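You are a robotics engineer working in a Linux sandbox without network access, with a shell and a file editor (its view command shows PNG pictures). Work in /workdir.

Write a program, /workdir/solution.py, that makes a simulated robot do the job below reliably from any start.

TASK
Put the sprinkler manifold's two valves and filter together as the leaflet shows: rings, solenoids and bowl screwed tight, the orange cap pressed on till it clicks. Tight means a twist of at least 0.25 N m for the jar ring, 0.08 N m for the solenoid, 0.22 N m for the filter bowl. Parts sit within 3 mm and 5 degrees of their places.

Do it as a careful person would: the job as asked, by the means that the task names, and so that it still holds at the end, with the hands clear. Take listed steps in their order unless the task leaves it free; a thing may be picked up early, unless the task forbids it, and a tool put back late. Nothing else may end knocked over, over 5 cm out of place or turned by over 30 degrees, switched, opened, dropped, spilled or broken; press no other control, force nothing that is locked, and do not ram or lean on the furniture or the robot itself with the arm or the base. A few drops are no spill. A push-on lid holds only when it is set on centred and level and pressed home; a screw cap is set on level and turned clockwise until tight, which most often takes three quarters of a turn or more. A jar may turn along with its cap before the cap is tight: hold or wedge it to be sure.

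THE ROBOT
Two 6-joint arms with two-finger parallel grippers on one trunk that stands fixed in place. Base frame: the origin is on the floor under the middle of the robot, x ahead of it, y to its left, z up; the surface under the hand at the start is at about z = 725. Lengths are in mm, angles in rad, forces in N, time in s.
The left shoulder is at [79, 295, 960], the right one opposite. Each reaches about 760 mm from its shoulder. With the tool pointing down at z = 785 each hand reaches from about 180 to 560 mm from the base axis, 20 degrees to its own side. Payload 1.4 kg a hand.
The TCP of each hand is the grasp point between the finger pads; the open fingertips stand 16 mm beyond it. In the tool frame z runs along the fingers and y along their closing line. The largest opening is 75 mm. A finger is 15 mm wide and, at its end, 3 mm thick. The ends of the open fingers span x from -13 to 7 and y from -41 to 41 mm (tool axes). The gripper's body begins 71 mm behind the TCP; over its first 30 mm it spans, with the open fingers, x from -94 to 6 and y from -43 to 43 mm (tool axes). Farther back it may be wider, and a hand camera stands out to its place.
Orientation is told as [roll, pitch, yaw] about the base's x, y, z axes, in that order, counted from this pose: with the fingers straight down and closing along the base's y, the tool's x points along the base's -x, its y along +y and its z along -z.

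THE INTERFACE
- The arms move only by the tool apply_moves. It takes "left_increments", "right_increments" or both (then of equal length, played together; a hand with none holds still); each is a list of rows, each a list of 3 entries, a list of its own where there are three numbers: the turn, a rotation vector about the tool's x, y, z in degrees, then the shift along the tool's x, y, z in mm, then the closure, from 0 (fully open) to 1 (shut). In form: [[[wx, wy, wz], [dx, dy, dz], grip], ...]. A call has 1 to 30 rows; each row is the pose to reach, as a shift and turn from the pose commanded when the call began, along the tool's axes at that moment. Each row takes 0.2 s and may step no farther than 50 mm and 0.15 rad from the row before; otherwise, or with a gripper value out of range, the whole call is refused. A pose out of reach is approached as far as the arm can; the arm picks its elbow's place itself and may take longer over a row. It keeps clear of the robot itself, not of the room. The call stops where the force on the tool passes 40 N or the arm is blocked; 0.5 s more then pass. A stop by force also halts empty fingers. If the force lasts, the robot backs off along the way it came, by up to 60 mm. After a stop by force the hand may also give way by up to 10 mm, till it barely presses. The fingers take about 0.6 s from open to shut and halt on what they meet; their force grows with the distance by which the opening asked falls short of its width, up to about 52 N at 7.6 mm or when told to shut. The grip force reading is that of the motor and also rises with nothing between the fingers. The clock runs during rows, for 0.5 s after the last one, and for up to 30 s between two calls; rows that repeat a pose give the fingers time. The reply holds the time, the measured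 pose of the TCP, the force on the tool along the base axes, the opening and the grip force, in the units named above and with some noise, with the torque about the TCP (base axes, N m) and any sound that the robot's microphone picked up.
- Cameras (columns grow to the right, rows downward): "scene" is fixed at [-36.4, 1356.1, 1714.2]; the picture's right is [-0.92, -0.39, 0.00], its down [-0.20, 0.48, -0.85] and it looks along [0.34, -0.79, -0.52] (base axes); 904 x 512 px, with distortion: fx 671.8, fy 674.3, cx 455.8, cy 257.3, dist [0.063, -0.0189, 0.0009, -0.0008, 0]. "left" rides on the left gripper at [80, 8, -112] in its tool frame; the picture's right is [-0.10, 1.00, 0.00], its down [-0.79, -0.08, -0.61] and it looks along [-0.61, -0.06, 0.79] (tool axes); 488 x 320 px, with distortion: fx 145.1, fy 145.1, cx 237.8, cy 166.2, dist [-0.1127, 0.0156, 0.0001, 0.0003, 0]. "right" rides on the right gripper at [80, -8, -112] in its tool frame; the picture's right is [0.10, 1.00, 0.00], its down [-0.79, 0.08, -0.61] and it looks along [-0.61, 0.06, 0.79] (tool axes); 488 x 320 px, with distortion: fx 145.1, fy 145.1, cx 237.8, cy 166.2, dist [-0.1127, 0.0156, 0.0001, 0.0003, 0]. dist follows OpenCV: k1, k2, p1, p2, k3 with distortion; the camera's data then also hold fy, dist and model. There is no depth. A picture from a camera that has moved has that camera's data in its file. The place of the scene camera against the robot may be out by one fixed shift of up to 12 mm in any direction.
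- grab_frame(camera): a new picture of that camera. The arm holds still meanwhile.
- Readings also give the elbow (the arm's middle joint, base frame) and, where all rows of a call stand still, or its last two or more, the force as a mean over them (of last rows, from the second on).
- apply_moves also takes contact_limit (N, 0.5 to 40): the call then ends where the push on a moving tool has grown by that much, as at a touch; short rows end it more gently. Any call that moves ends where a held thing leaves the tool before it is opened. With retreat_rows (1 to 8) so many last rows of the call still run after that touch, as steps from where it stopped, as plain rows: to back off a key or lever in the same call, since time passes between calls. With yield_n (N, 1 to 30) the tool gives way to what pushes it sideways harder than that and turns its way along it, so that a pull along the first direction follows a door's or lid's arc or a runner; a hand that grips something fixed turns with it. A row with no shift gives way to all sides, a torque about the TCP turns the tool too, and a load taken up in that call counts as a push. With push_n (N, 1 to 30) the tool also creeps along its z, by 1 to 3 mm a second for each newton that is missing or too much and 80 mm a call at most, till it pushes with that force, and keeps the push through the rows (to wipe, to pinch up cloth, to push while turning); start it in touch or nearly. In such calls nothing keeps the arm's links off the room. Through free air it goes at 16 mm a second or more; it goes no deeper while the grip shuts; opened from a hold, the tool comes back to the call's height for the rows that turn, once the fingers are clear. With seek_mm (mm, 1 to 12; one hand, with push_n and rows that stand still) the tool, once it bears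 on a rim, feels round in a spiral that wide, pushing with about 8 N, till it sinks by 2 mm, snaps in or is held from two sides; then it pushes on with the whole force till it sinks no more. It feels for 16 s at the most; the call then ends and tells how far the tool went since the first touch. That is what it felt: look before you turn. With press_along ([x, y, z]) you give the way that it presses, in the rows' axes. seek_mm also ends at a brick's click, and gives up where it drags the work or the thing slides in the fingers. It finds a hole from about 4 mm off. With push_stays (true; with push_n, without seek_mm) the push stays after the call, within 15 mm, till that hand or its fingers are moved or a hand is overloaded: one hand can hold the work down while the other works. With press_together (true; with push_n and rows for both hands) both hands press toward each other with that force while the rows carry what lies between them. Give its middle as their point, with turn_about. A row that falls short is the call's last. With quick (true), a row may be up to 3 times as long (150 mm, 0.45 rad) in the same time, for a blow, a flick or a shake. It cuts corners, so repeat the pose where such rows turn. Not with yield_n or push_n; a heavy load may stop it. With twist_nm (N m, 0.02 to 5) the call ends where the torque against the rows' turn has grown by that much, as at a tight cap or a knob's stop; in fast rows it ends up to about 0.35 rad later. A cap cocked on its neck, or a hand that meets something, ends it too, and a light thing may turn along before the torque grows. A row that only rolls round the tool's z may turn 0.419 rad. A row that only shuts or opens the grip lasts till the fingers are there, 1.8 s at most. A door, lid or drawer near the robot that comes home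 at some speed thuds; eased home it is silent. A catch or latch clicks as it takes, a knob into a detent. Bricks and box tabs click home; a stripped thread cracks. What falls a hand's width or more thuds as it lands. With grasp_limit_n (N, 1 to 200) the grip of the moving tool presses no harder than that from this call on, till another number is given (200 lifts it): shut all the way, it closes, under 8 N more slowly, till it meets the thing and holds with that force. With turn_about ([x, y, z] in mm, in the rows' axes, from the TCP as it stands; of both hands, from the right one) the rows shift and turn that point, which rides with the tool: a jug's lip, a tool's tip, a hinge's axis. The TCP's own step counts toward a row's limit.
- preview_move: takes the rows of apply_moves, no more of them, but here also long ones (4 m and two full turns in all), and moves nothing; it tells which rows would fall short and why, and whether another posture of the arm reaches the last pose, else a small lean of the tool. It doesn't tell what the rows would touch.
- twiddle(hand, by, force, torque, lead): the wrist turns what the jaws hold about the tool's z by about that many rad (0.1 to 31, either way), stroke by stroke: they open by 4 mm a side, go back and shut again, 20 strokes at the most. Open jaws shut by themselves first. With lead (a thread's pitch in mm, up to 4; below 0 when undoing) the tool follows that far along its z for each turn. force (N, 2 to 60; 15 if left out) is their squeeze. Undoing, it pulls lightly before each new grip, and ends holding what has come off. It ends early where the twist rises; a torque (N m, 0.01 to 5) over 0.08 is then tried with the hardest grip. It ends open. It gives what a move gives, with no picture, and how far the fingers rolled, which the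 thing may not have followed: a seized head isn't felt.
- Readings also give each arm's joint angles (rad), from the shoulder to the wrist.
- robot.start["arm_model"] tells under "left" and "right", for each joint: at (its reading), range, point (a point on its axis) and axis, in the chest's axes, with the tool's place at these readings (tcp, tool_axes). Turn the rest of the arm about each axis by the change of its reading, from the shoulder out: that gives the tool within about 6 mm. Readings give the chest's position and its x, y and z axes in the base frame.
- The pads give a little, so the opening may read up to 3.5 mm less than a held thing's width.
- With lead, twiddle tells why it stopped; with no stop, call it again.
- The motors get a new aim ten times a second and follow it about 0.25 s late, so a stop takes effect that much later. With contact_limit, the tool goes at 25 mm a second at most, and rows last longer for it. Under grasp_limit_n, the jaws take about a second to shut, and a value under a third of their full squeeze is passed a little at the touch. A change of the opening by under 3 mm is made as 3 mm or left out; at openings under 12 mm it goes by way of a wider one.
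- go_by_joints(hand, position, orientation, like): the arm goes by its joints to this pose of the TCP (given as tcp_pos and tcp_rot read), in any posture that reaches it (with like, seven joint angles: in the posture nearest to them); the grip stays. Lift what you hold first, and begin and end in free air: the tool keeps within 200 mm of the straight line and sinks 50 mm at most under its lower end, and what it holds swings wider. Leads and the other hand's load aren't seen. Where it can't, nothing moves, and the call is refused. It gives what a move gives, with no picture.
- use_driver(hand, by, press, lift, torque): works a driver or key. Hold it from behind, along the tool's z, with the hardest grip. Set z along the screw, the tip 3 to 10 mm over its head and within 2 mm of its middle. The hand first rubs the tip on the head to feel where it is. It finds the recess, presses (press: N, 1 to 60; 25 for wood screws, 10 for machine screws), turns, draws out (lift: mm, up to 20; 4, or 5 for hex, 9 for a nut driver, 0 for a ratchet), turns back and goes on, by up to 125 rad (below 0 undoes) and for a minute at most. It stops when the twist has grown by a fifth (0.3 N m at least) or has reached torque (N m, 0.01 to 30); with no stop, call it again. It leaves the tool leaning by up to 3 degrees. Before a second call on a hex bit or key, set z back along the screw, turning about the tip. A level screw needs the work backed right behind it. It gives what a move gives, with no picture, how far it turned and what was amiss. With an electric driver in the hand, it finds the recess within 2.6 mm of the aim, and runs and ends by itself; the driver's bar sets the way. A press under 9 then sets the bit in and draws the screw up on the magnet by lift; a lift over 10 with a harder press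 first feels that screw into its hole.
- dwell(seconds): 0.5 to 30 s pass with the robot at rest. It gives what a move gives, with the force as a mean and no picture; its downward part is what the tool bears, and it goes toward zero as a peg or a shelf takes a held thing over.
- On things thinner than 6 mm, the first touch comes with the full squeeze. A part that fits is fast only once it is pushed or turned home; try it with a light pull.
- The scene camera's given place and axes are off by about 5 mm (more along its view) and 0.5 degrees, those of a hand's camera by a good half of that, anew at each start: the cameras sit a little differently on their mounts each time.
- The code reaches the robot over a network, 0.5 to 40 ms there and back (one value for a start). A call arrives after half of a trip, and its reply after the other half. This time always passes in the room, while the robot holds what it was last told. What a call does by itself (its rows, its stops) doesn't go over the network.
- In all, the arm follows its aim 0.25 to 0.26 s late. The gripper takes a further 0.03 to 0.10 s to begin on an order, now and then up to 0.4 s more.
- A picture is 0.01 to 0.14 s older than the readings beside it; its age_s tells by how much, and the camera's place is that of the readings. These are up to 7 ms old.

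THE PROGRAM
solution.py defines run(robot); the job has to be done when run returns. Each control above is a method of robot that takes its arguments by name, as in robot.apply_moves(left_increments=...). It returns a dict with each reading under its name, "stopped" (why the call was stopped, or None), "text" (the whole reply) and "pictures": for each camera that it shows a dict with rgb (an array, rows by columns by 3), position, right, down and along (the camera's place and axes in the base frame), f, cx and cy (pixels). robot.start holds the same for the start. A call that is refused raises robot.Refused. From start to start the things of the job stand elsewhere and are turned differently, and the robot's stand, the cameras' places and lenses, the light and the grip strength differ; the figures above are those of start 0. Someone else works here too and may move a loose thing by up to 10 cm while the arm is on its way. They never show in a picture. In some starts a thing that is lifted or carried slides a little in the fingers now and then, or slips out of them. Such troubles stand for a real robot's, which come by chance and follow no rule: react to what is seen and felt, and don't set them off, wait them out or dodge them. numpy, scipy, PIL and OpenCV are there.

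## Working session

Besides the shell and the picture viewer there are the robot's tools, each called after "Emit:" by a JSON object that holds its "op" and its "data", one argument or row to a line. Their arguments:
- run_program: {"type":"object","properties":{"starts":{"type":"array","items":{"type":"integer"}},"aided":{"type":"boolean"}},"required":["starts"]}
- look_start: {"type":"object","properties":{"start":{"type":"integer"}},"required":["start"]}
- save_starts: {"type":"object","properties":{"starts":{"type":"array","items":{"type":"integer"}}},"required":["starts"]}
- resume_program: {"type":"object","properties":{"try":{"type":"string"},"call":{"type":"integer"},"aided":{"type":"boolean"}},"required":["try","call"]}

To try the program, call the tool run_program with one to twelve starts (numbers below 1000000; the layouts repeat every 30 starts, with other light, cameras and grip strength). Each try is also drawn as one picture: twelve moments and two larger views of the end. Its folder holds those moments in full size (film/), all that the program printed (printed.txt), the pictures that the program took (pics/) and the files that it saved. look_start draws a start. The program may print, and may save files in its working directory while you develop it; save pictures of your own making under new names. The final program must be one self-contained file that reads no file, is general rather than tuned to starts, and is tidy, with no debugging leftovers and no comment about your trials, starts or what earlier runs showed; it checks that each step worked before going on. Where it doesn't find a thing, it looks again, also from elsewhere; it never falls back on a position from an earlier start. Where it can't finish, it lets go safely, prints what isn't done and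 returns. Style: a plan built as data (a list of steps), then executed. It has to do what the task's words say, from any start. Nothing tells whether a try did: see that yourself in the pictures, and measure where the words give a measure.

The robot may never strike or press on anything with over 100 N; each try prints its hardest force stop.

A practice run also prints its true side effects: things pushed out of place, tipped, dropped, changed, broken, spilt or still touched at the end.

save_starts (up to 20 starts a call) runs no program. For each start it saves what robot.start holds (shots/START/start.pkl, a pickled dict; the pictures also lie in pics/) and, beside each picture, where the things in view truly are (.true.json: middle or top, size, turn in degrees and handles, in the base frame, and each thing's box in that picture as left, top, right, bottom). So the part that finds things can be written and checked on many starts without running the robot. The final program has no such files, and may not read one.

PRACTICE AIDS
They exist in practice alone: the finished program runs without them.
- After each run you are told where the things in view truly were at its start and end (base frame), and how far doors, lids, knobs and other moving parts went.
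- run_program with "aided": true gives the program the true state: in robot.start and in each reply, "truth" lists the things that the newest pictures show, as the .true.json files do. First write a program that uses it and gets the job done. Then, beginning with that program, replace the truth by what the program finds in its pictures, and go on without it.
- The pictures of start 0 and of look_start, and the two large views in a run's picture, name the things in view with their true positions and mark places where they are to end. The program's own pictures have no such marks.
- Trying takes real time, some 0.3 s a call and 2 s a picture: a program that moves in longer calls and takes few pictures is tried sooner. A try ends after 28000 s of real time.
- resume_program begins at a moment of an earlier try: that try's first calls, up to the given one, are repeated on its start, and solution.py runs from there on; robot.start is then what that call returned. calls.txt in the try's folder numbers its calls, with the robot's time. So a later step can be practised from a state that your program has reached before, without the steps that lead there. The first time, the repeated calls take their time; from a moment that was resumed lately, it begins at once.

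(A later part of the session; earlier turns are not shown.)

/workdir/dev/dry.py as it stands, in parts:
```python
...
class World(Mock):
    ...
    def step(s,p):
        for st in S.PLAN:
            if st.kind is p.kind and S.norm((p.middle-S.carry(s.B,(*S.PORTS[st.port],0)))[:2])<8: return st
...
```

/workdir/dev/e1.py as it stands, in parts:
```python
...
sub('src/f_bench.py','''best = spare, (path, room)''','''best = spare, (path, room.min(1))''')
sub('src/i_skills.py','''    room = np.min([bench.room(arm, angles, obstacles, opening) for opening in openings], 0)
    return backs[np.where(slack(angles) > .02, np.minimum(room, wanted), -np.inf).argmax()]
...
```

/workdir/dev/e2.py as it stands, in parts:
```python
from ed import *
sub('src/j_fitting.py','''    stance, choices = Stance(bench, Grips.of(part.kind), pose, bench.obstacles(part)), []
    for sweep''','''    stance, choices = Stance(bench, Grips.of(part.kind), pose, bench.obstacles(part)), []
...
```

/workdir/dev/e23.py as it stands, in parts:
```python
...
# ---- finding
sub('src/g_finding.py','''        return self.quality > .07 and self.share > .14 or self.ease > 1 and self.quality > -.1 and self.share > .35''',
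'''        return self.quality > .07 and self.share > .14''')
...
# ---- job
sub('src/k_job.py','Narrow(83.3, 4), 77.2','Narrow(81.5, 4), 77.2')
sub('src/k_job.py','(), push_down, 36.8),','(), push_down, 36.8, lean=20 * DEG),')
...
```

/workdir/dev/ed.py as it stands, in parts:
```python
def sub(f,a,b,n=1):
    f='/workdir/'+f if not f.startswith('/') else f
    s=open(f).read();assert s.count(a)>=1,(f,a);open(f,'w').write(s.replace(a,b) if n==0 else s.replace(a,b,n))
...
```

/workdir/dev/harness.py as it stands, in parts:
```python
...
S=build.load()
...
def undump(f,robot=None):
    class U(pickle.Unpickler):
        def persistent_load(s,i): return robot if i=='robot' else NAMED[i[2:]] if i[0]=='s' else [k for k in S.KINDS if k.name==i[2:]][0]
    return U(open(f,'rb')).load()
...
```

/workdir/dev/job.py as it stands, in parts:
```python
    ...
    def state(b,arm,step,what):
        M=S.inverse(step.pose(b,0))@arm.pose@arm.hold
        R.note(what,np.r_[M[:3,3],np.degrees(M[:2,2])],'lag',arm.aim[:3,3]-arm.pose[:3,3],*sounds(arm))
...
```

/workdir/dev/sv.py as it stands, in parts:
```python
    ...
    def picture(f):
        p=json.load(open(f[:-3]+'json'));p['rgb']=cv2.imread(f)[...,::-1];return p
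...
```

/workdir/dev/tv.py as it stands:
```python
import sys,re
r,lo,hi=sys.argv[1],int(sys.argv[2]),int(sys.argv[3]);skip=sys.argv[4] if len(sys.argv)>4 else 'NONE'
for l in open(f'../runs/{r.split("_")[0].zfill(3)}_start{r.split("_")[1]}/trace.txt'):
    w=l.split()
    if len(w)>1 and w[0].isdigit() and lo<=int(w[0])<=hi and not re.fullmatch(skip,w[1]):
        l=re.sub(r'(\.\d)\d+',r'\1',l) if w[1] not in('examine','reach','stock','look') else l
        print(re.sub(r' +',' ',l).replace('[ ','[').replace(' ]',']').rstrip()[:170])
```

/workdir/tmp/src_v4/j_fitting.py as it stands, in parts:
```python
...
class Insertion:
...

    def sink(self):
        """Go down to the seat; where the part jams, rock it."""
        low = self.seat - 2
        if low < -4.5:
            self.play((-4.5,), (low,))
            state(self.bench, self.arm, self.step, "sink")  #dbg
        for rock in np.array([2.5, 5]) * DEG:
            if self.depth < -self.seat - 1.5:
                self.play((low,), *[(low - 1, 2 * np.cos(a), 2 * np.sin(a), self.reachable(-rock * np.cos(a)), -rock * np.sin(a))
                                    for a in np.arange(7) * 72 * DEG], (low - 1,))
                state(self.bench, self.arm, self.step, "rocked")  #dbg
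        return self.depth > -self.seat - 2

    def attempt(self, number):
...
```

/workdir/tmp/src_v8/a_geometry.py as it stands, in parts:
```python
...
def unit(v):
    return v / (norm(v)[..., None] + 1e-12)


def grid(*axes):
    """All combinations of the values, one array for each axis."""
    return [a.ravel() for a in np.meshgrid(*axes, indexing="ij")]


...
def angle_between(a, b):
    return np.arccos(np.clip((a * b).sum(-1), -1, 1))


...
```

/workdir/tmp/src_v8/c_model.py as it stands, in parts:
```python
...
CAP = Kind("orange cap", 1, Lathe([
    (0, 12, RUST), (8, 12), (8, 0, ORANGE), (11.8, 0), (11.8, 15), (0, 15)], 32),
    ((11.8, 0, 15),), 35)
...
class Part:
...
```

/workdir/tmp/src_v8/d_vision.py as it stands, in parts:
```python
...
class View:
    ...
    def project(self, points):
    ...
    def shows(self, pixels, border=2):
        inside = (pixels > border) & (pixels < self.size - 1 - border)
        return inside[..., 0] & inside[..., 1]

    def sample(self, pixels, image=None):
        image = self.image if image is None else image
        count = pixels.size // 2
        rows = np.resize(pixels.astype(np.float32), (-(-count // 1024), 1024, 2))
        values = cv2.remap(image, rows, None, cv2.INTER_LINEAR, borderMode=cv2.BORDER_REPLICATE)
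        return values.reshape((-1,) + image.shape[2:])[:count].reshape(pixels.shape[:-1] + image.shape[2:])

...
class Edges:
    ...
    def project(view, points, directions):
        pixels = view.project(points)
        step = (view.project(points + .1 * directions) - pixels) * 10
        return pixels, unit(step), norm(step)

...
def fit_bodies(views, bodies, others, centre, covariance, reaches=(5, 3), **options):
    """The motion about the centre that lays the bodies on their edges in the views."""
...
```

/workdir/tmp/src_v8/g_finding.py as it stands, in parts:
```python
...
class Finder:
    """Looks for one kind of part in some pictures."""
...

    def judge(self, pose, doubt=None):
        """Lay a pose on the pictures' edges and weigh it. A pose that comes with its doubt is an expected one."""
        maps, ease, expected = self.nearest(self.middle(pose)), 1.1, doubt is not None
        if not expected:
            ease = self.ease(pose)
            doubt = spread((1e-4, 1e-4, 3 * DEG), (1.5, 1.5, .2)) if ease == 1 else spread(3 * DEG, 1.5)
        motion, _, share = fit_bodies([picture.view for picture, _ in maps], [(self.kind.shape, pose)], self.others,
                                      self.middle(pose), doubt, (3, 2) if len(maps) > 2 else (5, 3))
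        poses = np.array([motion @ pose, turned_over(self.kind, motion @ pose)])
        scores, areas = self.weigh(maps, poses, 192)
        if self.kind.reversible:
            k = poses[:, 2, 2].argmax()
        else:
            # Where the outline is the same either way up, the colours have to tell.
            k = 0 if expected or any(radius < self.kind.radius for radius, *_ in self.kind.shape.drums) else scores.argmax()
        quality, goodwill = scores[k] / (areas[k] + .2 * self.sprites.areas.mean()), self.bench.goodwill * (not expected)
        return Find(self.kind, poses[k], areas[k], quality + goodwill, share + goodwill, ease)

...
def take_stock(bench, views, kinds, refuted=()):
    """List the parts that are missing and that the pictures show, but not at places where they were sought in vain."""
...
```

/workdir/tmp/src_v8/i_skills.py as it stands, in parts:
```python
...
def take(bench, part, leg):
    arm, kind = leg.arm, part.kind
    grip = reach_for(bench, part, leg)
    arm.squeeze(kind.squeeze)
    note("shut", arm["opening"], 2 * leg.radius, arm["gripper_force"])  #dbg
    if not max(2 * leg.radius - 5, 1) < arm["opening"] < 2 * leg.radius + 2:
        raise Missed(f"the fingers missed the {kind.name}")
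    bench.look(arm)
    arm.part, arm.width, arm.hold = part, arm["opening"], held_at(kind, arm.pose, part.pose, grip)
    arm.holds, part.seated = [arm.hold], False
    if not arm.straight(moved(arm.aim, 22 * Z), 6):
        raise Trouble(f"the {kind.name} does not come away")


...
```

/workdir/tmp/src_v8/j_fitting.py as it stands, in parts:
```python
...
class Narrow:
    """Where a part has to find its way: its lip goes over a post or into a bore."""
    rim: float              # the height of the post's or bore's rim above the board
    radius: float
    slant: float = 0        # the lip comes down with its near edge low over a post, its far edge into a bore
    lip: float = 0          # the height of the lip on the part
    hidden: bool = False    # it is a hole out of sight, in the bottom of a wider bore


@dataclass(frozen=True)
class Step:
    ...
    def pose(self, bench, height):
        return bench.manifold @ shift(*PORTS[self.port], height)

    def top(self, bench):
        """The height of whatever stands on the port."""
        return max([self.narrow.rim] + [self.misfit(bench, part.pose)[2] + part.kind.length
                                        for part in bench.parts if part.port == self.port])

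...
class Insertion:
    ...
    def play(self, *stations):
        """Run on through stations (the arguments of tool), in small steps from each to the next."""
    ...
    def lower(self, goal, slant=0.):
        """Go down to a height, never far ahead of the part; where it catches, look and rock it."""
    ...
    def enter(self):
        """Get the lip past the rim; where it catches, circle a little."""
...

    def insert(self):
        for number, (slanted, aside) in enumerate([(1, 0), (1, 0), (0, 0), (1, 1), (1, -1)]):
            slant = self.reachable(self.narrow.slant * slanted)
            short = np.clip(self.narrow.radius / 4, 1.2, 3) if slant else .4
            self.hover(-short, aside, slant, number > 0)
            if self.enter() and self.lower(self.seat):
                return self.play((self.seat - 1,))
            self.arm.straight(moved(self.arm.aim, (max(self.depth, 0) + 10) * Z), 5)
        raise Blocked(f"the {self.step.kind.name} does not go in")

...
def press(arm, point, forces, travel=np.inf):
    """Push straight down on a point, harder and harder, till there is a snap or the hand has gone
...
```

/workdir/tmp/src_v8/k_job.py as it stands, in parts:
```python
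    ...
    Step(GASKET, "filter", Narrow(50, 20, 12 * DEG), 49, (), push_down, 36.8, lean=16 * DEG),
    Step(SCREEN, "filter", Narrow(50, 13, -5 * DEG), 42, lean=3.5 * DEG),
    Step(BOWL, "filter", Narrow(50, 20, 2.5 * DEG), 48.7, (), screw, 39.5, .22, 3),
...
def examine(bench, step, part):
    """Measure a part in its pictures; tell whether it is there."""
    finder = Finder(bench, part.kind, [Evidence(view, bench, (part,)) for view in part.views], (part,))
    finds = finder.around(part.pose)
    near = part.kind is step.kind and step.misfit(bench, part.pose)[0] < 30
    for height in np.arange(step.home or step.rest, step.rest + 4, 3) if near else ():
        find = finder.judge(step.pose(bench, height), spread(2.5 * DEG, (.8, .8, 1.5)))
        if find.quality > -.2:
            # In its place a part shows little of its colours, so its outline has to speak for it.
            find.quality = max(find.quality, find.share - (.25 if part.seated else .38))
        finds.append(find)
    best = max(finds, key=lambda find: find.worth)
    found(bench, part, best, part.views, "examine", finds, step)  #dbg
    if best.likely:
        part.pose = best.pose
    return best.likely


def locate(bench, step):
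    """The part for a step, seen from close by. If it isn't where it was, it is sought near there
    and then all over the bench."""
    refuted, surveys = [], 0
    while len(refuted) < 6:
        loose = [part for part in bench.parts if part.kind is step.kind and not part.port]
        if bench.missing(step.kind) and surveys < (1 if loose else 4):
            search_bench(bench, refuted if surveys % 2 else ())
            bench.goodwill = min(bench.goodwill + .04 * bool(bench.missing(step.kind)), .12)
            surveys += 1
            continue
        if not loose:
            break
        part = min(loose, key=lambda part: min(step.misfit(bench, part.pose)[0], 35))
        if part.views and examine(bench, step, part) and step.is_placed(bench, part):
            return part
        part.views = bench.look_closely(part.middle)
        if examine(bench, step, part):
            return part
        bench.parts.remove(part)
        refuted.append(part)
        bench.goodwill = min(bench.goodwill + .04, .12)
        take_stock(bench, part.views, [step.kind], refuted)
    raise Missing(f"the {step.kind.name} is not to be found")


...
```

View /workdir/tmp/a.jpg

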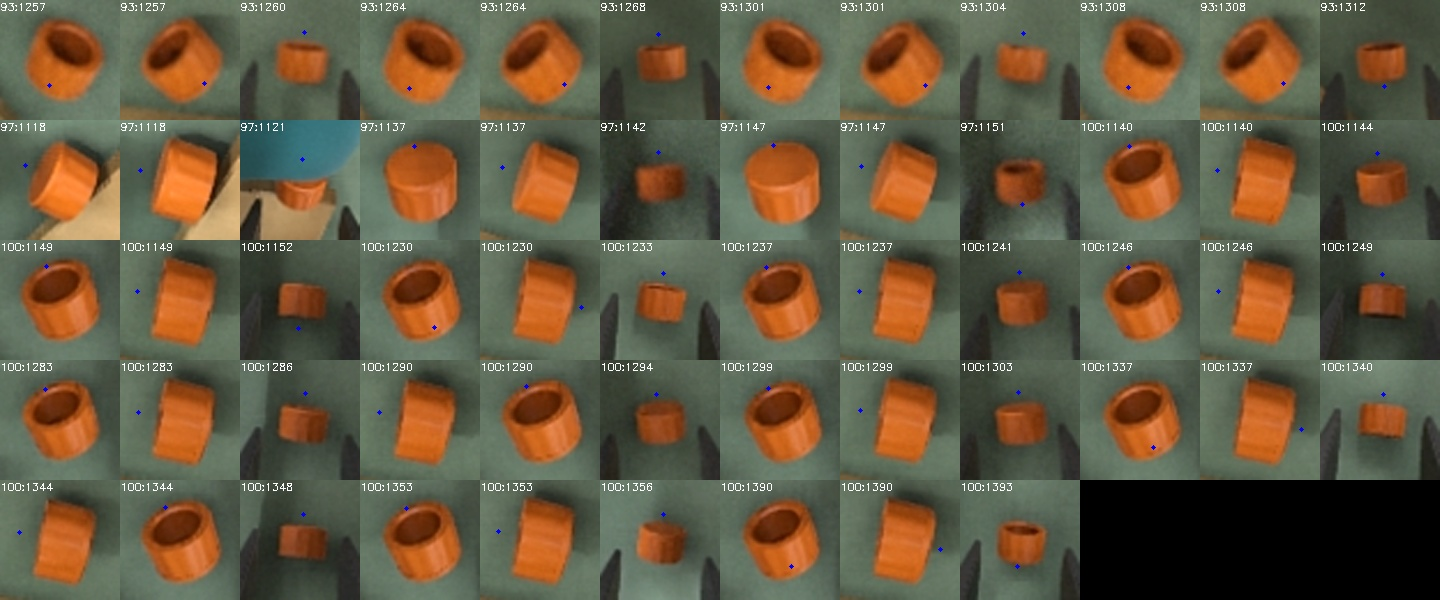

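```bash
cd /workdir/dev; sed -n 115,136p ../src/c_model.py; cat > e3.py <<'EOF'
from ed import *
# screen: tight fit
sub('src/j_fitting.py','''    hidden: bool = False    # it is a hole out of sight, in the bottom of a wider bore
''','''    hidden: bool = False    # it is a hole out of sight, in the bottom of a wider bore
    tight: float = 0        # so much of the way's end takes a firm push
''')
sub('src/j_fitting.py','''    def insert(self):
''','''    def sink(self):
        """Go on down to the seat, and push a tight fit home."""
        loose = self.seat + self.narrow.tight
        if not self.lower(loose):
            return False
        self.play((loose - 1,))
        if self.narrow.tight:
            press(self.arm, self.point, (3, 6, 9, 12, 16, 20), 3 - self.seat - self.depth)
            state(self.bench, self.arm, self.step, "pushed")  #dbg
        return not self.narrow.tight or self.depth > -loose - 1

    def insert(self):
''')
sub('src/j_fitting.py','''            if self.enter() and self.lower(self.seat):
                return self.play((self.seat - 1,))
''','''            if self.enter() and self.sink():
                return
''')
sub('src/k_job.py','Narrow(50, 13, -5 * DEG), 42','Narrow(50, 13, -5 * DEG, tight=3.5), 42')
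# cap: which end is open
sub('src/g_finding.py','''    def judge(self, pose, doubt=None):
''','''    def open_below(self, views, pose):
        """How much the pictures speak for a cap's dark opening being at the foot of a pose, not at its top."""
        evidence, middle, disc = 0, self.middle(pose), np.stack(grid((-3, 0, 3), (-3, 0, 3), [0]), 1) @ pose[:3, :3].T
        for view in views:
            sight = unit(view.eye - middle)
            facing = sight @ pose[:3, 2]
            end = middle + np.sign(facing) * self.kind.length / 2 * pose[:3, 2]
            flank = end + self.kind.radius * unit(sight - facing * pose[:3, 2]) * .9 - 3 * facing * pose[:3, 2]
            points = np.vstack([end + disc, flank])
            if abs(facing) > .25 and view.shows(view.project(points)).all():
                red = view.sample(view.project(points))[:, 0]
                evidence += facing * abs(facing) * np.clip(np.median(red[:-1]) / (red[-1] + 1) - .75, -.25, .25)
        return evidence

    def judge(self, pose, doubt=None):
''')
sub('src/g_finding.py','''        motion, _, share = fit_bodies([picture.view for picture, _ in maps], [(self.kind.shape, pose)], self.others,
                                      self.middle(pose), doubt, (3, 2) if len(maps) > 2 else (5, 3))
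''','''        views = [picture.view for picture, _ in maps]
        motion, _, share = fit_bodies(views, [(self.kind.shape, pose)], self.others,
                                      self.middle(pose), doubt, (3, 2) if len(maps) > 2 else (5, 3))
''')
sub('src/g_finding.py','''            k = poses[:, 2, 2].argmax()
        else:
''','''            k = poses[:, 2, 2].argmax()
        elif self.kind is CAP and not expected:
            k = int(self.open_below(views, poses[0]) < 0)
        else:
''')
EOF
python e3.py; cat > t91.py <<'EOF'
from harness import *
import glob
for D in sorted(glob.glob('../runs/02[467]_start*')):
    out=''
    for f in sorted(glob.glob(D+'/cases/*.pkl')):
        if not f.endswith(('examine.pkl','reach.pkl')): continue
        n=int(f.split('/')[-1][:4])
        if n<900: continue
        c=undump(f)
        if c['step']!=15 or c['part'].kind is not S.CAP: continue
        p=S.Part(S.CAP,c['best']);fd=S.Finder(c['b'],S.CAP,[])
        out+=f" {n}{f.split('_')[-1][0]}t{np.degrees(S.angle_between(p.axis,S.Z)):.0f}:"+'/'.join(f"{100*fd.open_below([v],p.pose):.0f}" for v in c['views'])
    if out: print(D[-10:],out)
EOF
timeout 500 python t91.py
```

```text
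@dataclass(eq=False)
class Part:
    kind: Kind
    pose: np.ndarray
    port: str = None            # where it is fitted
    seated: bool = False        # it was felt to go into its place
    tight: bool = False
    views: list = field(default_factory=list)   # pictures of it where it lies now

    @property
    def body(self):
        return self.kind.shape, self.pose

    @property
    def middle(self):
        return carry(self.pose, self.kind.shape.middle)

    @property
    def axis(self):
        return self.pose[:3, 2]
24_start30  1207et0:14/14 1212rt0:2 1238et1:2/3
24_start37  1417et90:-1/0 1420rt90:-13 1434et90:11/0 1437rt90:0 1467et3:0/4
24_start38  1190et0:10/14 1194rt0:2 1228et1:2/3
24_start40  1071et180:9/6 1074rt0:-1 1078et180:11/9 1081rt180:0 1096et90:9/0 1099rt90:0 1138et2:0/2
24_start53  1071et90:-3/2 1074rt90:6 1103et90:-2/-0 1106rt90:6 1123et90:9/0 1126rt90:0 1130et90:10/0 1133rt90:2 1209et90:0/9 1212rt90:2 1242et1:0/5
24_start55  1115et0:14/14 1119rt0:2 1146et1:2/3
26_start61  1207et2:15/14 1210rt2:2 1246et1:1/3
26_start65  1166et0:14/14 1170rt0:2 1200et1:2/3
26_start66  1267et2:15/14 1271rt1:2 1303et0:1/4
26_start72  1055et0:11/14 1060rt0:2 1089et1:2/6
26_start73  1211et0:12/13 1214rt0:3 1256et1:0/1
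26_start75  1134et0:13/13 1137rt0:2 1180et0:1/-2
26_start76  1153et0:13/14 1156rt0:5 1189et1:3/-1
26_start77  1049et2:15/14 1052rt2:2 1088et1:0/5
26_start78  1131et0:14/13 1136rt0:4 1165et2:3/8
7_start100  1123et180:8/11 1126rt180:24 1140et90:-10/0 1144rt90:-1 1149et90:-10/0 1152rt90:0 1230et90:8/0 1233rt90:0 1237et90:-9/0 1241rt90:-0 1246et90:-10/0 1249rt90:0 1283et90:-10/0 1286rt90:0 1290et90:0/-9 1294rt90:0 1299et90:-10/0 1303rt90:0 1337et90:9/0 1340rt90:0 1344et90:0/-10 1348rt90:0 1353et90:-9/0 1356rt90:1 1390et90:10/0 1393rt90:2 1426et1:0/-2
7_start109  1192et0:13/13 1195rt0:3 1238et1:-0/2
7_start112  1170et0:13/14 1174rt0:2 1202et0:2/3
7_start114  1203et0:14/14 1207rt0:3 1239et0:2/3
7_start116  1049et0:12/13 1052rt0:5 1079et2:2/5
7_start118  1145et0:13/13 1149rt0:3 1180et1:3/6
7_start119  1153et0:14/13 1157rt0:3 1183et1:3/5
27_start93  1230et180:10/13 1235rt0:-0 1240et180:10/13 1243rt180:24 1257et90:11/7 1260rt90:-0 1264et90:9/6 1268rt90:0 1301et90:10/4 1304rt90:0 1308et90:10/6 1312rt90:0 1342et2:0/4
27_start97  1118et90:-1/0 1121rt90:-13 1137et90:3/0 1142rt90:0 1147et90:1/0 1151rt90:2 1178et2:0/4
27_start99  1332et0:14/14 1336rt0:2 1366et0:2/2
```

```bash
cd /workdir/dev; for x in 109 104 100; do python tv.py 27_$x 0 3000 'look|guide|refit' | grep -B7 -E "TROUBLE.*(out of reach|held back)" | cut -c1-190 | head -36; echo; done
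```

```text
223 hold [-9. -10. -17. -14. -5. -4. -13.] SLID [-0.1 -1.8 0.1 -6.8]
224 miss [0.1 -0.2 0.1 0.7 1.4 0.8]
225 miss [-0.0 -0.0 0.0 1.4 -0.8 0.4]
226 miss [-0.0 -0.0 0.1 -0.6 -0.5 -1.2]
227 miss [-0.8 4.2 0.2 -17.3 -2.9 -16.4]
227 put back the hand is held back
231 hold [-11. -8. -17. -17. -16. -15. -15. -17.] [-0.4 -1.1 0.4 -6.9]
235 TROUBLE bonnet Trouble('the hand is held back') home_in<home_in<hover<insert<put_in<bring<bring
--
1142 drag [-1. -0.1] lag [-1.1 0.0] lead [2.0 4.6] h 40.1
1144 turn 90.9 37.2 31.4 []
1148 screw filter bowl (39,89,84.7) t1
1148 drag [-1. 0.3] lag [-0.8 0.0] lead [2.7 4.4] h 39.1
1150 turn 90.7 37.2 32.3 []
1154 screw filter bowl (40,89,84.2) t1
1154 drag [-0.8 1.4] lag [-1.4 -0.0] lead [3.3 3.3] h 38.5
1155 TROUBLE filter bowl Trouble('a move is out of reach') check_reach<through<stroke<screw

220 hold [-15. -13. -9. -10. -11. -9. -8.] SLID [0.1 6.5 0.8 -5.8]
221 miss [-0.0 -0.1 0.1 1.8 -0.5 0.7]
222 miss [-0.0 -0.4 0.2 1.2 0.2 -0.8]
223 miss [-0.0 -0.0 -0. -0.3 0.4 -0.0]
224 miss [-1.1 3.7 -0.1 -14.9 -5.1 -13.1]
224 put back the hand is held back
228 hold [-13. -11. -18. -19. -18. -14. -13. -18.] [0.9 4.8 1. -6.7]
232 TROUBLE bonnet Trouble('the hand is held back') home_in<home_in<hover<insert<put_in<bring<bring
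--
1209 sink [-0.8 1.1 46.5 0.0 -0.1] lag [3.9 0.4 -2.4]
1211 hold [-15. -20. -22. -22. -21. -22. -21. -22.] [-0.2 -0.4 -0.0 0.1]
1212 rocked [3.0 1.3 45.3 -0.9 -0.3] lag [1.6 0.1 -0.9]
1213 sink [3.0 1.2 45.3 -0.9 -0.3] lag [1.2 -0.1 -1.2]
1215 hold [-18. -18. -14. -19. -20. -20. -20. -20. -14. -19. -24.] SLID [-12.9 1.1 -0.0 -1.5]
1215 put back a move is out of reach
1219 hold [-11. -14. -18. -17. -18. -17. -17. -17.] [0.1 -0.5 0.4 -0.2]
1223 TROUBLE filter screen Trouble('a move is out of reach') check_reach<through<play<lower<insert<put_in<bring<bring

867 press 9 [-1.8 0.1 -8.2] []
868 press 11 [-2.2 0.1 -9.8] []
869 press 14 [-2.4 -0.2 -12.2] []
870 press 17 [-2.1 0.9 -13.7] []
871 press 20 [-3.2 0.8 -15.0] []
872 press 24 [-2.9 0.9 -15.6] []
873 press 28 [-3.2 1.3 -16.8] []
875 TROUBLE gasket Trouble('a move is out of reach') check_reach<follow<straight<withdraw<push_down
--
904 hold [-1. -4. -2. -3. -2. -2. -2. -4. -2. -3.] [0.1 -1.2 -0.5 -0.1]
904 hooked [1.0 -0.1 51.3 1.8 10.4] lag [-1.7 -2.3 0.2]
906 levelled [-0.3 -1.7 50.5 0.0 3.8] lag [-2.2 -2.3 -2.9]
911 examine gasket (41,86,50.9) t7 q0.62 sh0.48 e1.10
911 STEP gasket filter [0.4 6.9 48.9] 0
916 miss [0.4 0.8 -0.0 -3.0 2.4 -5.0]
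918 miss [0.1 -0.2 -0.1 1.6 -0.4 3.5]
918 TROUBLE gasket Trouble('a move is out of reach') check_reach<through<home_in<push_down
```

```bash
cd /workdir/dev; cat > e4.py <<'EOF'
from ed import *
sub('src/g_finding.py','(red[-1] + 1) - .75, -.25, .25)','(red[-1] + 1) - .62, -.2, .2)')
sub('src/c_model.py','''    seated: bool = False        # it was felt''','''    handled: bool = False       # it has been in a hand, so it is no trick of the light
    seated: bool = False        # it was felt''')
sub('src/i_skills.py','arm.holds, part.seated = [arm.hold], False','arm.holds, part.handled, part.seated = [arm.hold], True, False')
sub('src/k_job.py','''    if best.likely:
        part.pose = best.pose
''','''    if part.handled and not near:
        best = replace(best, quality=best.quality + .1, share=best.share + .04)
    if best.likely:
        part.pose = best.pose
''')
sub('src/k_job.py','while len(refuted) < 6:','while len(refuted) < 12:')
sub('src/k_job.py','''        take_stock(bench, part.views, [step.kind], refuted)
''','''        if len(refuted) % 3:
            take_stock(bench, part.views, [step.kind], refuted)
''')
EOF
python e4.py; sed -i "s#'../runs/02\[467\]_start\*'#'../runs/02[467]_start*') if 0 else ['../runs/024_start37','../runs/024_start53','../runs/024_start40','../runs/027_start97','../runs/027_start93','../runs/026_start76'] or (0#" t91.py; timeout 300 python t91.py; python tv.py 27_109 205 236 'guide' | cut -c1-170;  python tv.py 27_104 205 224 'guide' | cut -c1-170; python t47.py 45 27_109:223 27_104:220
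```

```text
24_start37  1417et90:0/0 1420rt90:-10 1434et90:9/0 1437rt90:0 1467et3:0/4
24_start40  1071et180:2/1 1074rt0:1 1078et180:4/2 1081rt180:-1 1096et90:4/0 1099rt90:0 1138et2:0/5
24_start53  1071et90:2/7 1074rt90:18 1103et90:3/5 1106rt90:11 1123et90:5/0 1126rt90:0 1130et90:7/0 1133rt90:1 1209et90:0/5 1212rt90:1 1242et1:0/8
26_start76  1153et0:11/11 1156rt0:4 1189et1:4/2
27_start93  1230et180:4/7 1235rt0:1 1240et180:3/7 1243rt180:20 1257et90:5/3 1260rt90:0 1264et90:4/3 1268rt90:0 1301et90:4/1 1304rt90:0 1308et90:4/3 1312rt90:0 1342et2:0/8
27_start97  1118et90:-0/0 1121rt90:-10 1137et90:8/0 1142rt90:0 1147et90:6/0 1151rt90:-0 1178et2:0/8
207 look left share 0.53 fits 1 step [0.02 -0.34 -0.31 0.3 -2.86 1.26] man [-0.51 0.36 0.48]
209 look left share 0.5 fits 1 step [0.11 0.12 -0. -0.67 -0.8 0.14] man [-0.54 0.39 0.39]
209 examine bonnet (-9,205,22.5) t2 q0.78 sh0.49 e1.00
209 STEP bonnet middle valve [210.4 1.5 -0.5] 0
209 plan bonnet [('right', 55, 15.8, [-0.0, 0.0, 1.0, 624.4, -152.0, 783.3])]
213 look right share 0.48 fits 1 step [-0.52 0.05 0. 3.37 -2.46 -2.97] man [-0.39 0.6 0.05]
213 reach bonnet (-9,204,22.7) t2 q0.85 sh0.50 e1.00 rival1.1 d0.3
213 refit bonnet 3 [-0.3 -0.9 -0. -0.0 0.0 0.2] 0.5
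214 miss [-0.2 -0.4 -0.0 0.3 -0.7 -1.2]
215 miss [-0.1 -0.1 0.0 0.3 -0.1 1.7]
216 miss [0.0 0.0 -0.1 0.7 0.3 1.5]
217 shut 29.2 32.6 26.8
218 look right share 0.45 fits 1 step [-0.07 0.54 0.23 -0.18 0.61 -1.64] man [-0.34 0.58 -0.06]
222 look right share 0.44 fits 1 step [-0.16 -0.26 0.19 1.18 0.21 1.08] man [-0.28 0.33 0.47]
223 look left share 0.5 fits 1 step [-0.06 0.01 0. -0.15 0.21 -0.01] man [-0.42 0.33 0.36]
223 hold [-9. -10. -17. -14. -5. -4. -13.] SLID [-0.1 -1.8 0.1 -6.8]
224 miss [0.1 -0.2 0.1 0.7 1.4 0.8]
225 miss [-0.0 -0.0 0.0 1.4 -0.8 0.4]
226 miss [-0.0 -0.0 0.1 -0.6 -0.5 -1.2]
227 miss [-0.8 4.2 0.2 -17.3 -2.9 -16.4]
227 put back the hand is held back
231 look right share 0.47 fits 1 step [-0.29 0.05 0.26 -1.02 -0.54 -2.3] man [-0.35 0.29 0.2]
231 hold [-11. -8. -17. -17. -16. -15. -15. -17.] [-0.4 -1.1 0.4 -6.9]
235 TROUBLE bonnet Trouble('the hand is held back') home_in<home_in<hover<insert<put_in<bring<bring
206 look left share 0.54 fits 1 step [-0.05 0.23 -0.01 -1.31 -1.12 -0.51] man [-0.04 0.87 0.31]
206 examine bonnet (-172,299,11.8) t0 q0.68 sh0.44 e1.00
206 STEP bonnet right valve [440.0 0. -11.1] 0
206 plan bonnet [('right', 50, 15.8, [-0.0, 0.0, 1.0, 612.8, -145.7, 783.3])]
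210 look right share 0.43 fits 1 step [-0.11 0.5 0.4 0.8 -0.62 -0.] man [-0.04 0.87 0.31]
210 reach bonnet (-170,300,12.0) t0 q0.55 sh0.39 e1.00 rival1.0 d2.4
210 refit bonnet 3 [0.0 -0.2 0. -0.4 0.1 0.7] 0.4
211 miss [-0.2 -0.0 0.2 0.9 -1.0 0.9]
212 miss [0.3 -0.1 0.1 0.1 0.9 -1.2]
213 miss [0.1 -0.0 0.0 -0.7 -0.2 -1.0]
214 shut 32.0 32.6 29.7
215 look right share 0.42 fits 1 step [-0.7 -1.4 -0.54 3.38 -2.68 -2.18] man [-0.04 0.87 0.31]
219 look right share 0.46 fits 1 step [0.08 -0.16 -0.11 0.92 -0.04 0.52] man [-0.04 0.81 0.27]
220 look left share 0.44 fits 1 step [-0.03 -0.09 -0.09 -0.21 0.13 0.57] man [-0.03 0.81 0.48]
220 hold [-15. -13. -9. -10. -11. -9. -8.] SLID [0.1 6.5 0.8 -5.8]
221 miss [-0.0 -0.1 0.1 1.8 -0.5 0.7]
222 miss [-0.0 -0.4 0.2 1.2 0.2 -0.8]
223 miss [-0.0 -0.0 -0. -0.3 0.4 -0.0]
224 miss [-1.1 3.7 -0.1 -14.9 -5.1 -13.1]
224 put back the hand is held back
```

View /workdir/tmp/a.jpg

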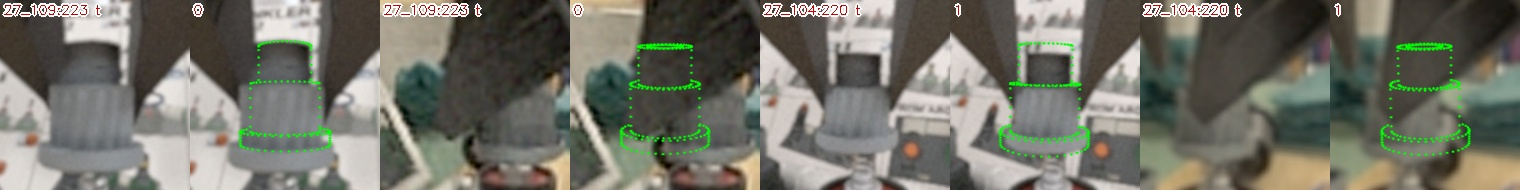

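```bash
cd /workdir; ls; ls src dev | head -150; grep -n "open_below" -A28 src/*.py | sed -n 1,90p
```

```text
dev
pics
runs
shots
solution.py
src
start0
tmp
dev:
__pycache__
ba.py
build.py
cases.py
dry.py
e1.py
e2.py
e23.py
e3.py
e4.py
ed.py
exp.py
gs.sh
gx.py
harness.py
job.py
kin.py
leaf.py
mock.py
model.py
pack.py
q.py
rig.py
sv.py
t1.py
t10.py
t11.py
t12.py
t13.py
t14.py
t15.py
t16.py
t17.py
t18.py
t19.py
t2.py
t20.py
t21.py
t22.py
t23.py
t24.py
t25.py
t26.py
t3.py
t30.py
t31.py
t32.py
t33.py
t34.py
t35.py
t4.py
t40.py
t41.py
t42.py
t43.py
t44.py
t45.py
t46.py
t47.py
t48.py
t49.py
t5.py
t50.py
t51.py
t52.py
t53.py
t54.py
t55.py
t6.py
t60.py
t61.py
t62.py
t63.py
t64.py
t65.py
t66.py
t67.py
t68.py
t69.py
t7.py
t70.py
t71.py
t72.py
t8.py
t80.py
t81.py
t82.py
t83.py
t84.py
t85.py
t86.py
t87.py
t88.py
t89.py
t9.py
t90.py
t91.py
tr.py
tt.py
tv.py
util.py
vis.py

src:
a_geometry.py
b_shapes.py
c_model.py
d_vision.py
e_arm.py
f_bench.py
g_finding.py
h_plan.py
i_skills.py
j_fitting.py
k_job.py
src/g_finding.py:205:    def open_below(self, views, pose):
src/g_finding.py-206-        """How much the pictures speak for a cap's dark opening being at the foot of a pose, not at its top."""
src/g_finding.py-207-        evidence, middle, disc = 0, self.middle(pose), np.stack(grid((-3, 0, 3), (-3, 0, 3), [0]), 1) @ pose[:3, :3].T
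src/g_finding.py-208-        for view in views:
src/g_finding.py-209-            sight = unit(view.eye - middle)
src/g_finding.py-210-            facing = sight @ pose[:3, 2]
src/g_finding.py-211-            end = middle + np.sign(facing) * self.kind.length / 2 * pose[:3, 2]
src/g_finding.py-212-            flank = end + self.kind.radius * unit(sight - facing * pose[:3, 2]) * .9 - 3 * facing * pose[:3, 2]
src/g_finding.py-213-            points = np.vstack([end + disc, flank])
src/g_finding.py-214-            if abs(facing) > .25 and view.shows(view.project(points)).all():
src/g_finding.py-215-                red = view.sample(view.project(points))[:, 0]
src/g_finding.py-216-                evidence += facing * abs(facing) * np.clip(np.median(red[:-1]) / (red[-1] + 1) - .62, -.2, .2)
src/g_finding.py-217-        return evidence
src/g_finding.py-218-
src/g_finding.py-219-    def judge(self, pose, doubt=None):
src/g_finding.py-220-        """Lay a pose on the pictures' edges and weigh it. A pose that comes with its doubt is an expected one."""
src/g_finding.py-221-        maps, ease, expected = self.nearest(self.middle(pose)), 1.1, doubt is not None
src/g_finding.py-222-        if not expected:
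src/g_finding.py-223-            ease = self.ease(pose)
src/g_finding.py-224-            doubt = spread((1e-4, 1e-4, 3 * DEG), (1.5, 1.5, .2)) if ease == 1 else spread(3 * DEG, 1.5)
src/g_finding.py-225-        views = [picture.view for picture, _ in maps]
src/g_finding.py-226-        motion, _, share = fit_bodies(views, [(self.kind.shape, pose)], self.others,
src/g_finding.py-227-                                      self.middle(pose), doubt, (3, 2) if len(maps) > 2 else (5, 3))
src/g_finding.py-228-        poses = np.array([motion @ pose, turned_over(self.kind, motion @ pose)])
src/g_finding.py-229-        scores, areas = self.weigh(maps, poses, 192)
src/g_finding.py-230-        if self.kind.reversible:
src/g_finding.py-231-            k = poses[:, 2, 2].argmax()
src/g_finding.py-232-        elif self.kind is CAP and not expected:
src/g_finding.py:233:            k = int(self.open_below(views, poses[0]) < 0)
src/g_finding.py-234-        else:
src/g_finding.py-235-            # Where the outline is the same either way up, the colours have to tell.
src/g_finding.py-236-            k = 0 if expected or any(radius < self.kind.radius for radius, *_ in self.kind.shape.drums) else scores.argmax()
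src/g_finding.py-237-        quality, goodwill = scores[k] / (areas[k] + .2 * self.sprites.areas.mean()), self.bench.goodwill * (not expected)
src/g_finding.py-238-        return Find(self.kind, poses[k], areas[k], quality + goodwill, share + goodwill, ease)
src/g_finding.py-239-
src/g_finding.py-240-    def judge_best(self, maps, poses):
src/g_finding.py-241-        scores, areas = self.weigh(maps, np.array(poses), 192)
src/g_finding.py-242-        scores *= [self.ease(pose) > 0 for pose in poses]
src/g_finding.py-243-        return [self.judge(pose) for pose, score, area in zip(poses, scores, areas)
src/g_finding.py-244-                if score > max(.7 * scores.max(), .06 * area)]
src/g_finding.py-245-
src/g_finding.py-246-    def rests(self, spot):
src/g_finding.py-247-        """The ways to rest near a spot, with their scores."""
src/g_finding.py-248-        kind, steps = self.kind, np.linspace(-.8, .8, 9) * self.kind.shape.radius
src/g_finding.py-249-        rests = self.levels[:2] + [frame(turn(Z, heading)) @ pose for pose in self.levels[2:] for heading in ROLLS[::3]]
src/g_finding.py-250-        places = self.bench.on_floor(spot + np.stack(grid(steps, steps, [0]), 1))
src/g_finding.py-251-        raised = self.bench.on_top(places)
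src/g_finding.py-252-        places = np.vstack([places, raised[raised[:, 2] > places[:, 2] + 1]])
src/g_finding.py-253-        poses = moved(np.array(rests)[:, None], places).reshape(-1, 4, 4)
src/g_finding.py-254-        return poses, self.weigh(self.nearest(spot + kind.shape.middle), poses, 30)[0]
src/g_finding.py-255-
src/g_finding.py-256-    def best_of(self, poses, scores):
src/g_finding.py-257-        """The finds that can be made of some rough poses, lying level or leaning on something."""
src/g_finding.py-258-        kind, maps, guesses = self.kind, self.nearest(self.middle(poses[scores.argmax()])), []
src/g_finding.py-259-        slide = spread(0, (1 - Z) * kind.shape.radius / 6)
src/g_finding.py-260-        for _ in range(4):
src/g_finding.py-261-            pose = poses[scores.argmax()]
```

```bash
cd /workdir; diff -r tmp/src_v8 src | grep -v '^Only' | head -200; cat dev/job.py
```

```text
diff -r tmp/src_v8/c_model.py src/c_model.py
121a122
>     handled: bool = False       # it has been in a hand, so it is no trick of the light
diff -r tmp/src_v8/g_finding.py src/g_finding.py
204a205,218
>     def open_below(self, views, pose):
>         """How much the pictures speak for a cap's dark opening being at the foot of a pose, not at its top."""
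>         evidence, middle, disc = 0, self.middle(pose), np.stack(grid((-3, 0, 3), (-3, 0, 3), [0]), 1) @ pose[:3, :3].T
>         for view in views:
>             sight = unit(view.eye - middle)
>             facing = sight @ pose[:3, 2]
>             end = middle + np.sign(facing) * self.kind.length / 2 * pose[:3, 2]
>             flank = end + self.kind.radius * unit(sight - facing * pose[:3, 2]) * .9 - 3 * facing * pose[:3, 2]
>             points = np.vstack([end + disc, flank])
>             if abs(facing) > .25 and view.shows(view.project(points)).all():
>                 red = view.sample(view.project(points))[:, 0]
>                 evidence += facing * abs(facing) * np.clip(np.median(red[:-1]) / (red[-1] + 1) - .62, -.2, .2)
>         return evidence
> 
211c225,226
<         motion, _, share = fit_bodies([picture.view for picture, _ in maps], [(self.kind.shape, pose)], self.others,
---
>         views = [picture.view for picture, _ in maps]
>         motion, _, share = fit_bodies(views, [(self.kind.shape, pose)], self.others,
216a232,233
>         elif self.kind is CAP and not expected:
>             k = int(self.open_below(views, poses[0]) < 0)
diff -r tmp/src_v8/i_skills.py src/i_skills.py
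100c100
<     arm.holds, part.seated = [arm.hold], False
---
>     arm.holds, part.handled, part.seated = [arm.hold], True, False
diff -r tmp/src_v8/j_fitting.py src/j_fitting.py
10a11
>     tight: float = 0        # so much of the way's end takes a firm push
180a182,192
>     def sink(self):
>         """Go on down to the seat, and push a tight fit home."""
>         loose = self.seat + self.narrow.tight
>         if not self.lower(loose):
>             return False
>         self.play((loose - 1,))
>         if self.narrow.tight:
>             press(self.arm, self.point, (3, 6, 9, 12, 16, 20), 3 - self.seat - self.depth)
>             state(self.bench, self.arm, self.step, "pushed")  #dbg
>         return not self.narrow.tight or self.depth > -loose - 1
> 
186,187c198,199
<             if self.enter() and self.lower(self.seat):
<                 return self.play((self.seat - 1,))
---
>             if self.enter() and self.sink():
>                 return
diff -r tmp/src_v8/k_job.py src/k_job.py
14c14
<     Step(SCREEN, "filter", Narrow(50, 13, -5 * DEG), 42, lean=3.5 * DEG),
---
>     Step(SCREEN, "filter", Narrow(50, 13, -5 * DEG, tight=3.5), 42, lean=3.5 * DEG),
31a32,33
>     if part.handled and not near:
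>         best = replace(best, quality=best.quality + .1, share=best.share + .04)
41c43
<     while len(refuted) < 6:
---
>     while len(refuted) < 12:
59c61,62
<         take_stock(bench, part.views, [step.kind], refuted)
---
>         if len(refuted) % 3:
>             take_stock(bench, part.views, [step.kind], refuted)
from harness import *
import re
def sounds(arm): return [l for l in arm.reply['text'].splitlines() if not l.startswith(('left','right','chest','time_s','taken'))]
def hooks(R):
    R.step=0;R.g=R.__dict__.get('g');os.makedirs('cases',exist_ok=True)
    def truth(b,part):
        if R.g is None:
            for l in R.log:
                for t in l.get('truth') or []:
                    if t['name']=='gasket' and 'centre' in t and R.g is None: R.g=t['centre']
        if R.g is None or not R.truth: return None
        W=b.board@S.inverse(S.shift(R.g[0]+8,R.g[1]+212,737))
        T=[dict(t,at=S.carry(W,t['centre']),W=W) for t in R.truth if KIND.get(t['name']) is part.kind and 'centre' in t]
        return min(T,key=lambda t:S.norm(t['at']-part.middle)) if T else None
    def found(b,part,find,views,what,others=(),step=None):
        p=S.Part(part.kind,find.pose) if find else part;t=truth(b,p);m=S.carry(S.inverse(b.board),p.middle)
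        s=f"{what} {p.kind.name} ({m[0]:.0f},{m[1]:.0f},{m[2]:.1f}) t{np.degrees(S.angle_between(p.axis,S.Z)):.0f}"
        if find: s+=f" q{find.quality:.2f} sh{find.share:.2f} e{find.ease:.2f}"
        if what=='reach': s+=f" rival{max([o.worth for o in others if o.likely],default=0)/max(find.worth,1e-3):.1f} d{S.norm(p.middle-part.middle):.1f}"
        if t: e=p.middle-t['at'];s+=f" TRUE t{t['tilt']} err({e[0]:.1f},{e[1]:.1f},{e[2]:.1f})"
        R.note(s)
        if what in('examine','reach','screw'): dump(dict(b=b,part=part,views=views,truth=t,step=R.step,n=R.n,g=R.g,best=p.pose),f'cases/{R.n:04d}_{what}.pkl')
    def state(b,arm,step,what):
        M=S.inverse(step.pose(b,0))@arm.pose@arm.hold
        R.note(what,np.r_[M[:3,3],np.degrees(M[:2,2])],'lag',arm.aim[:3,3]-arm.pose[:3,3],*sounds(arm))
    def mark(b,part,views):
        t=truth(b,part)
        if t: R.note('held err',part.middle-t['at'],'tilt',round(np.degrees(S.angle_between(part.axis,S.Z))),t['tilt'])
        dump(dict(b=b,part=part,views=views,truth=t,step=R.step,n=R.n,g=R.g,best=part.pose),f'cases/{R.n:04d}_hold.pkl')
    def troubled(b,step,e):
        R.note('TROUBLE',step.kind.name,repr(e),'<'.join(f.name for f in traceback.extract_tb(e.__traceback__)[:0:-1]))
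    S.found,S.state,S.mark,S.sounds,S.troubled=found,state,mark,sounds,troubled
    inner=getattr(S,'inner',S.carry_out);S.inner=inner
    def carry_out(b,step):
        R.b=b;R.step=S.PLAN.index(step);R.note('BEGIN',R.step,step.kind.name,step.port,'t',round(R.log[-1].get('time_s',0)) if R.log else 0);dump(dict(b=b,step=R.step,n=R.n,g=R.g),f'cases/{R.n:04d}_begin.pkl');inner(b,step)
    S.carry_out=carry_out
def whole(robot):
    R=begin(robot);hooks(R)
    try: S.run(R)
    except Exception: R.note('CRASH',traceback.format_exc())
    finally: R.views=[];end(R,R.__dict__.get('b'))
def resume(robot,f,last=16,plan=None):
    R=begin(robot);c=undump(f,R);R.n=c['n'];R.g=c['g'];hooks(R);b=c['b']
    try:
        for step in plan or S.PLAN[c['step']:last]: S.carry_out(b,step)
    except Exception: R.note('CRASH',traceback.format_exc())
    finally: R.views=[];end(R,b)
```

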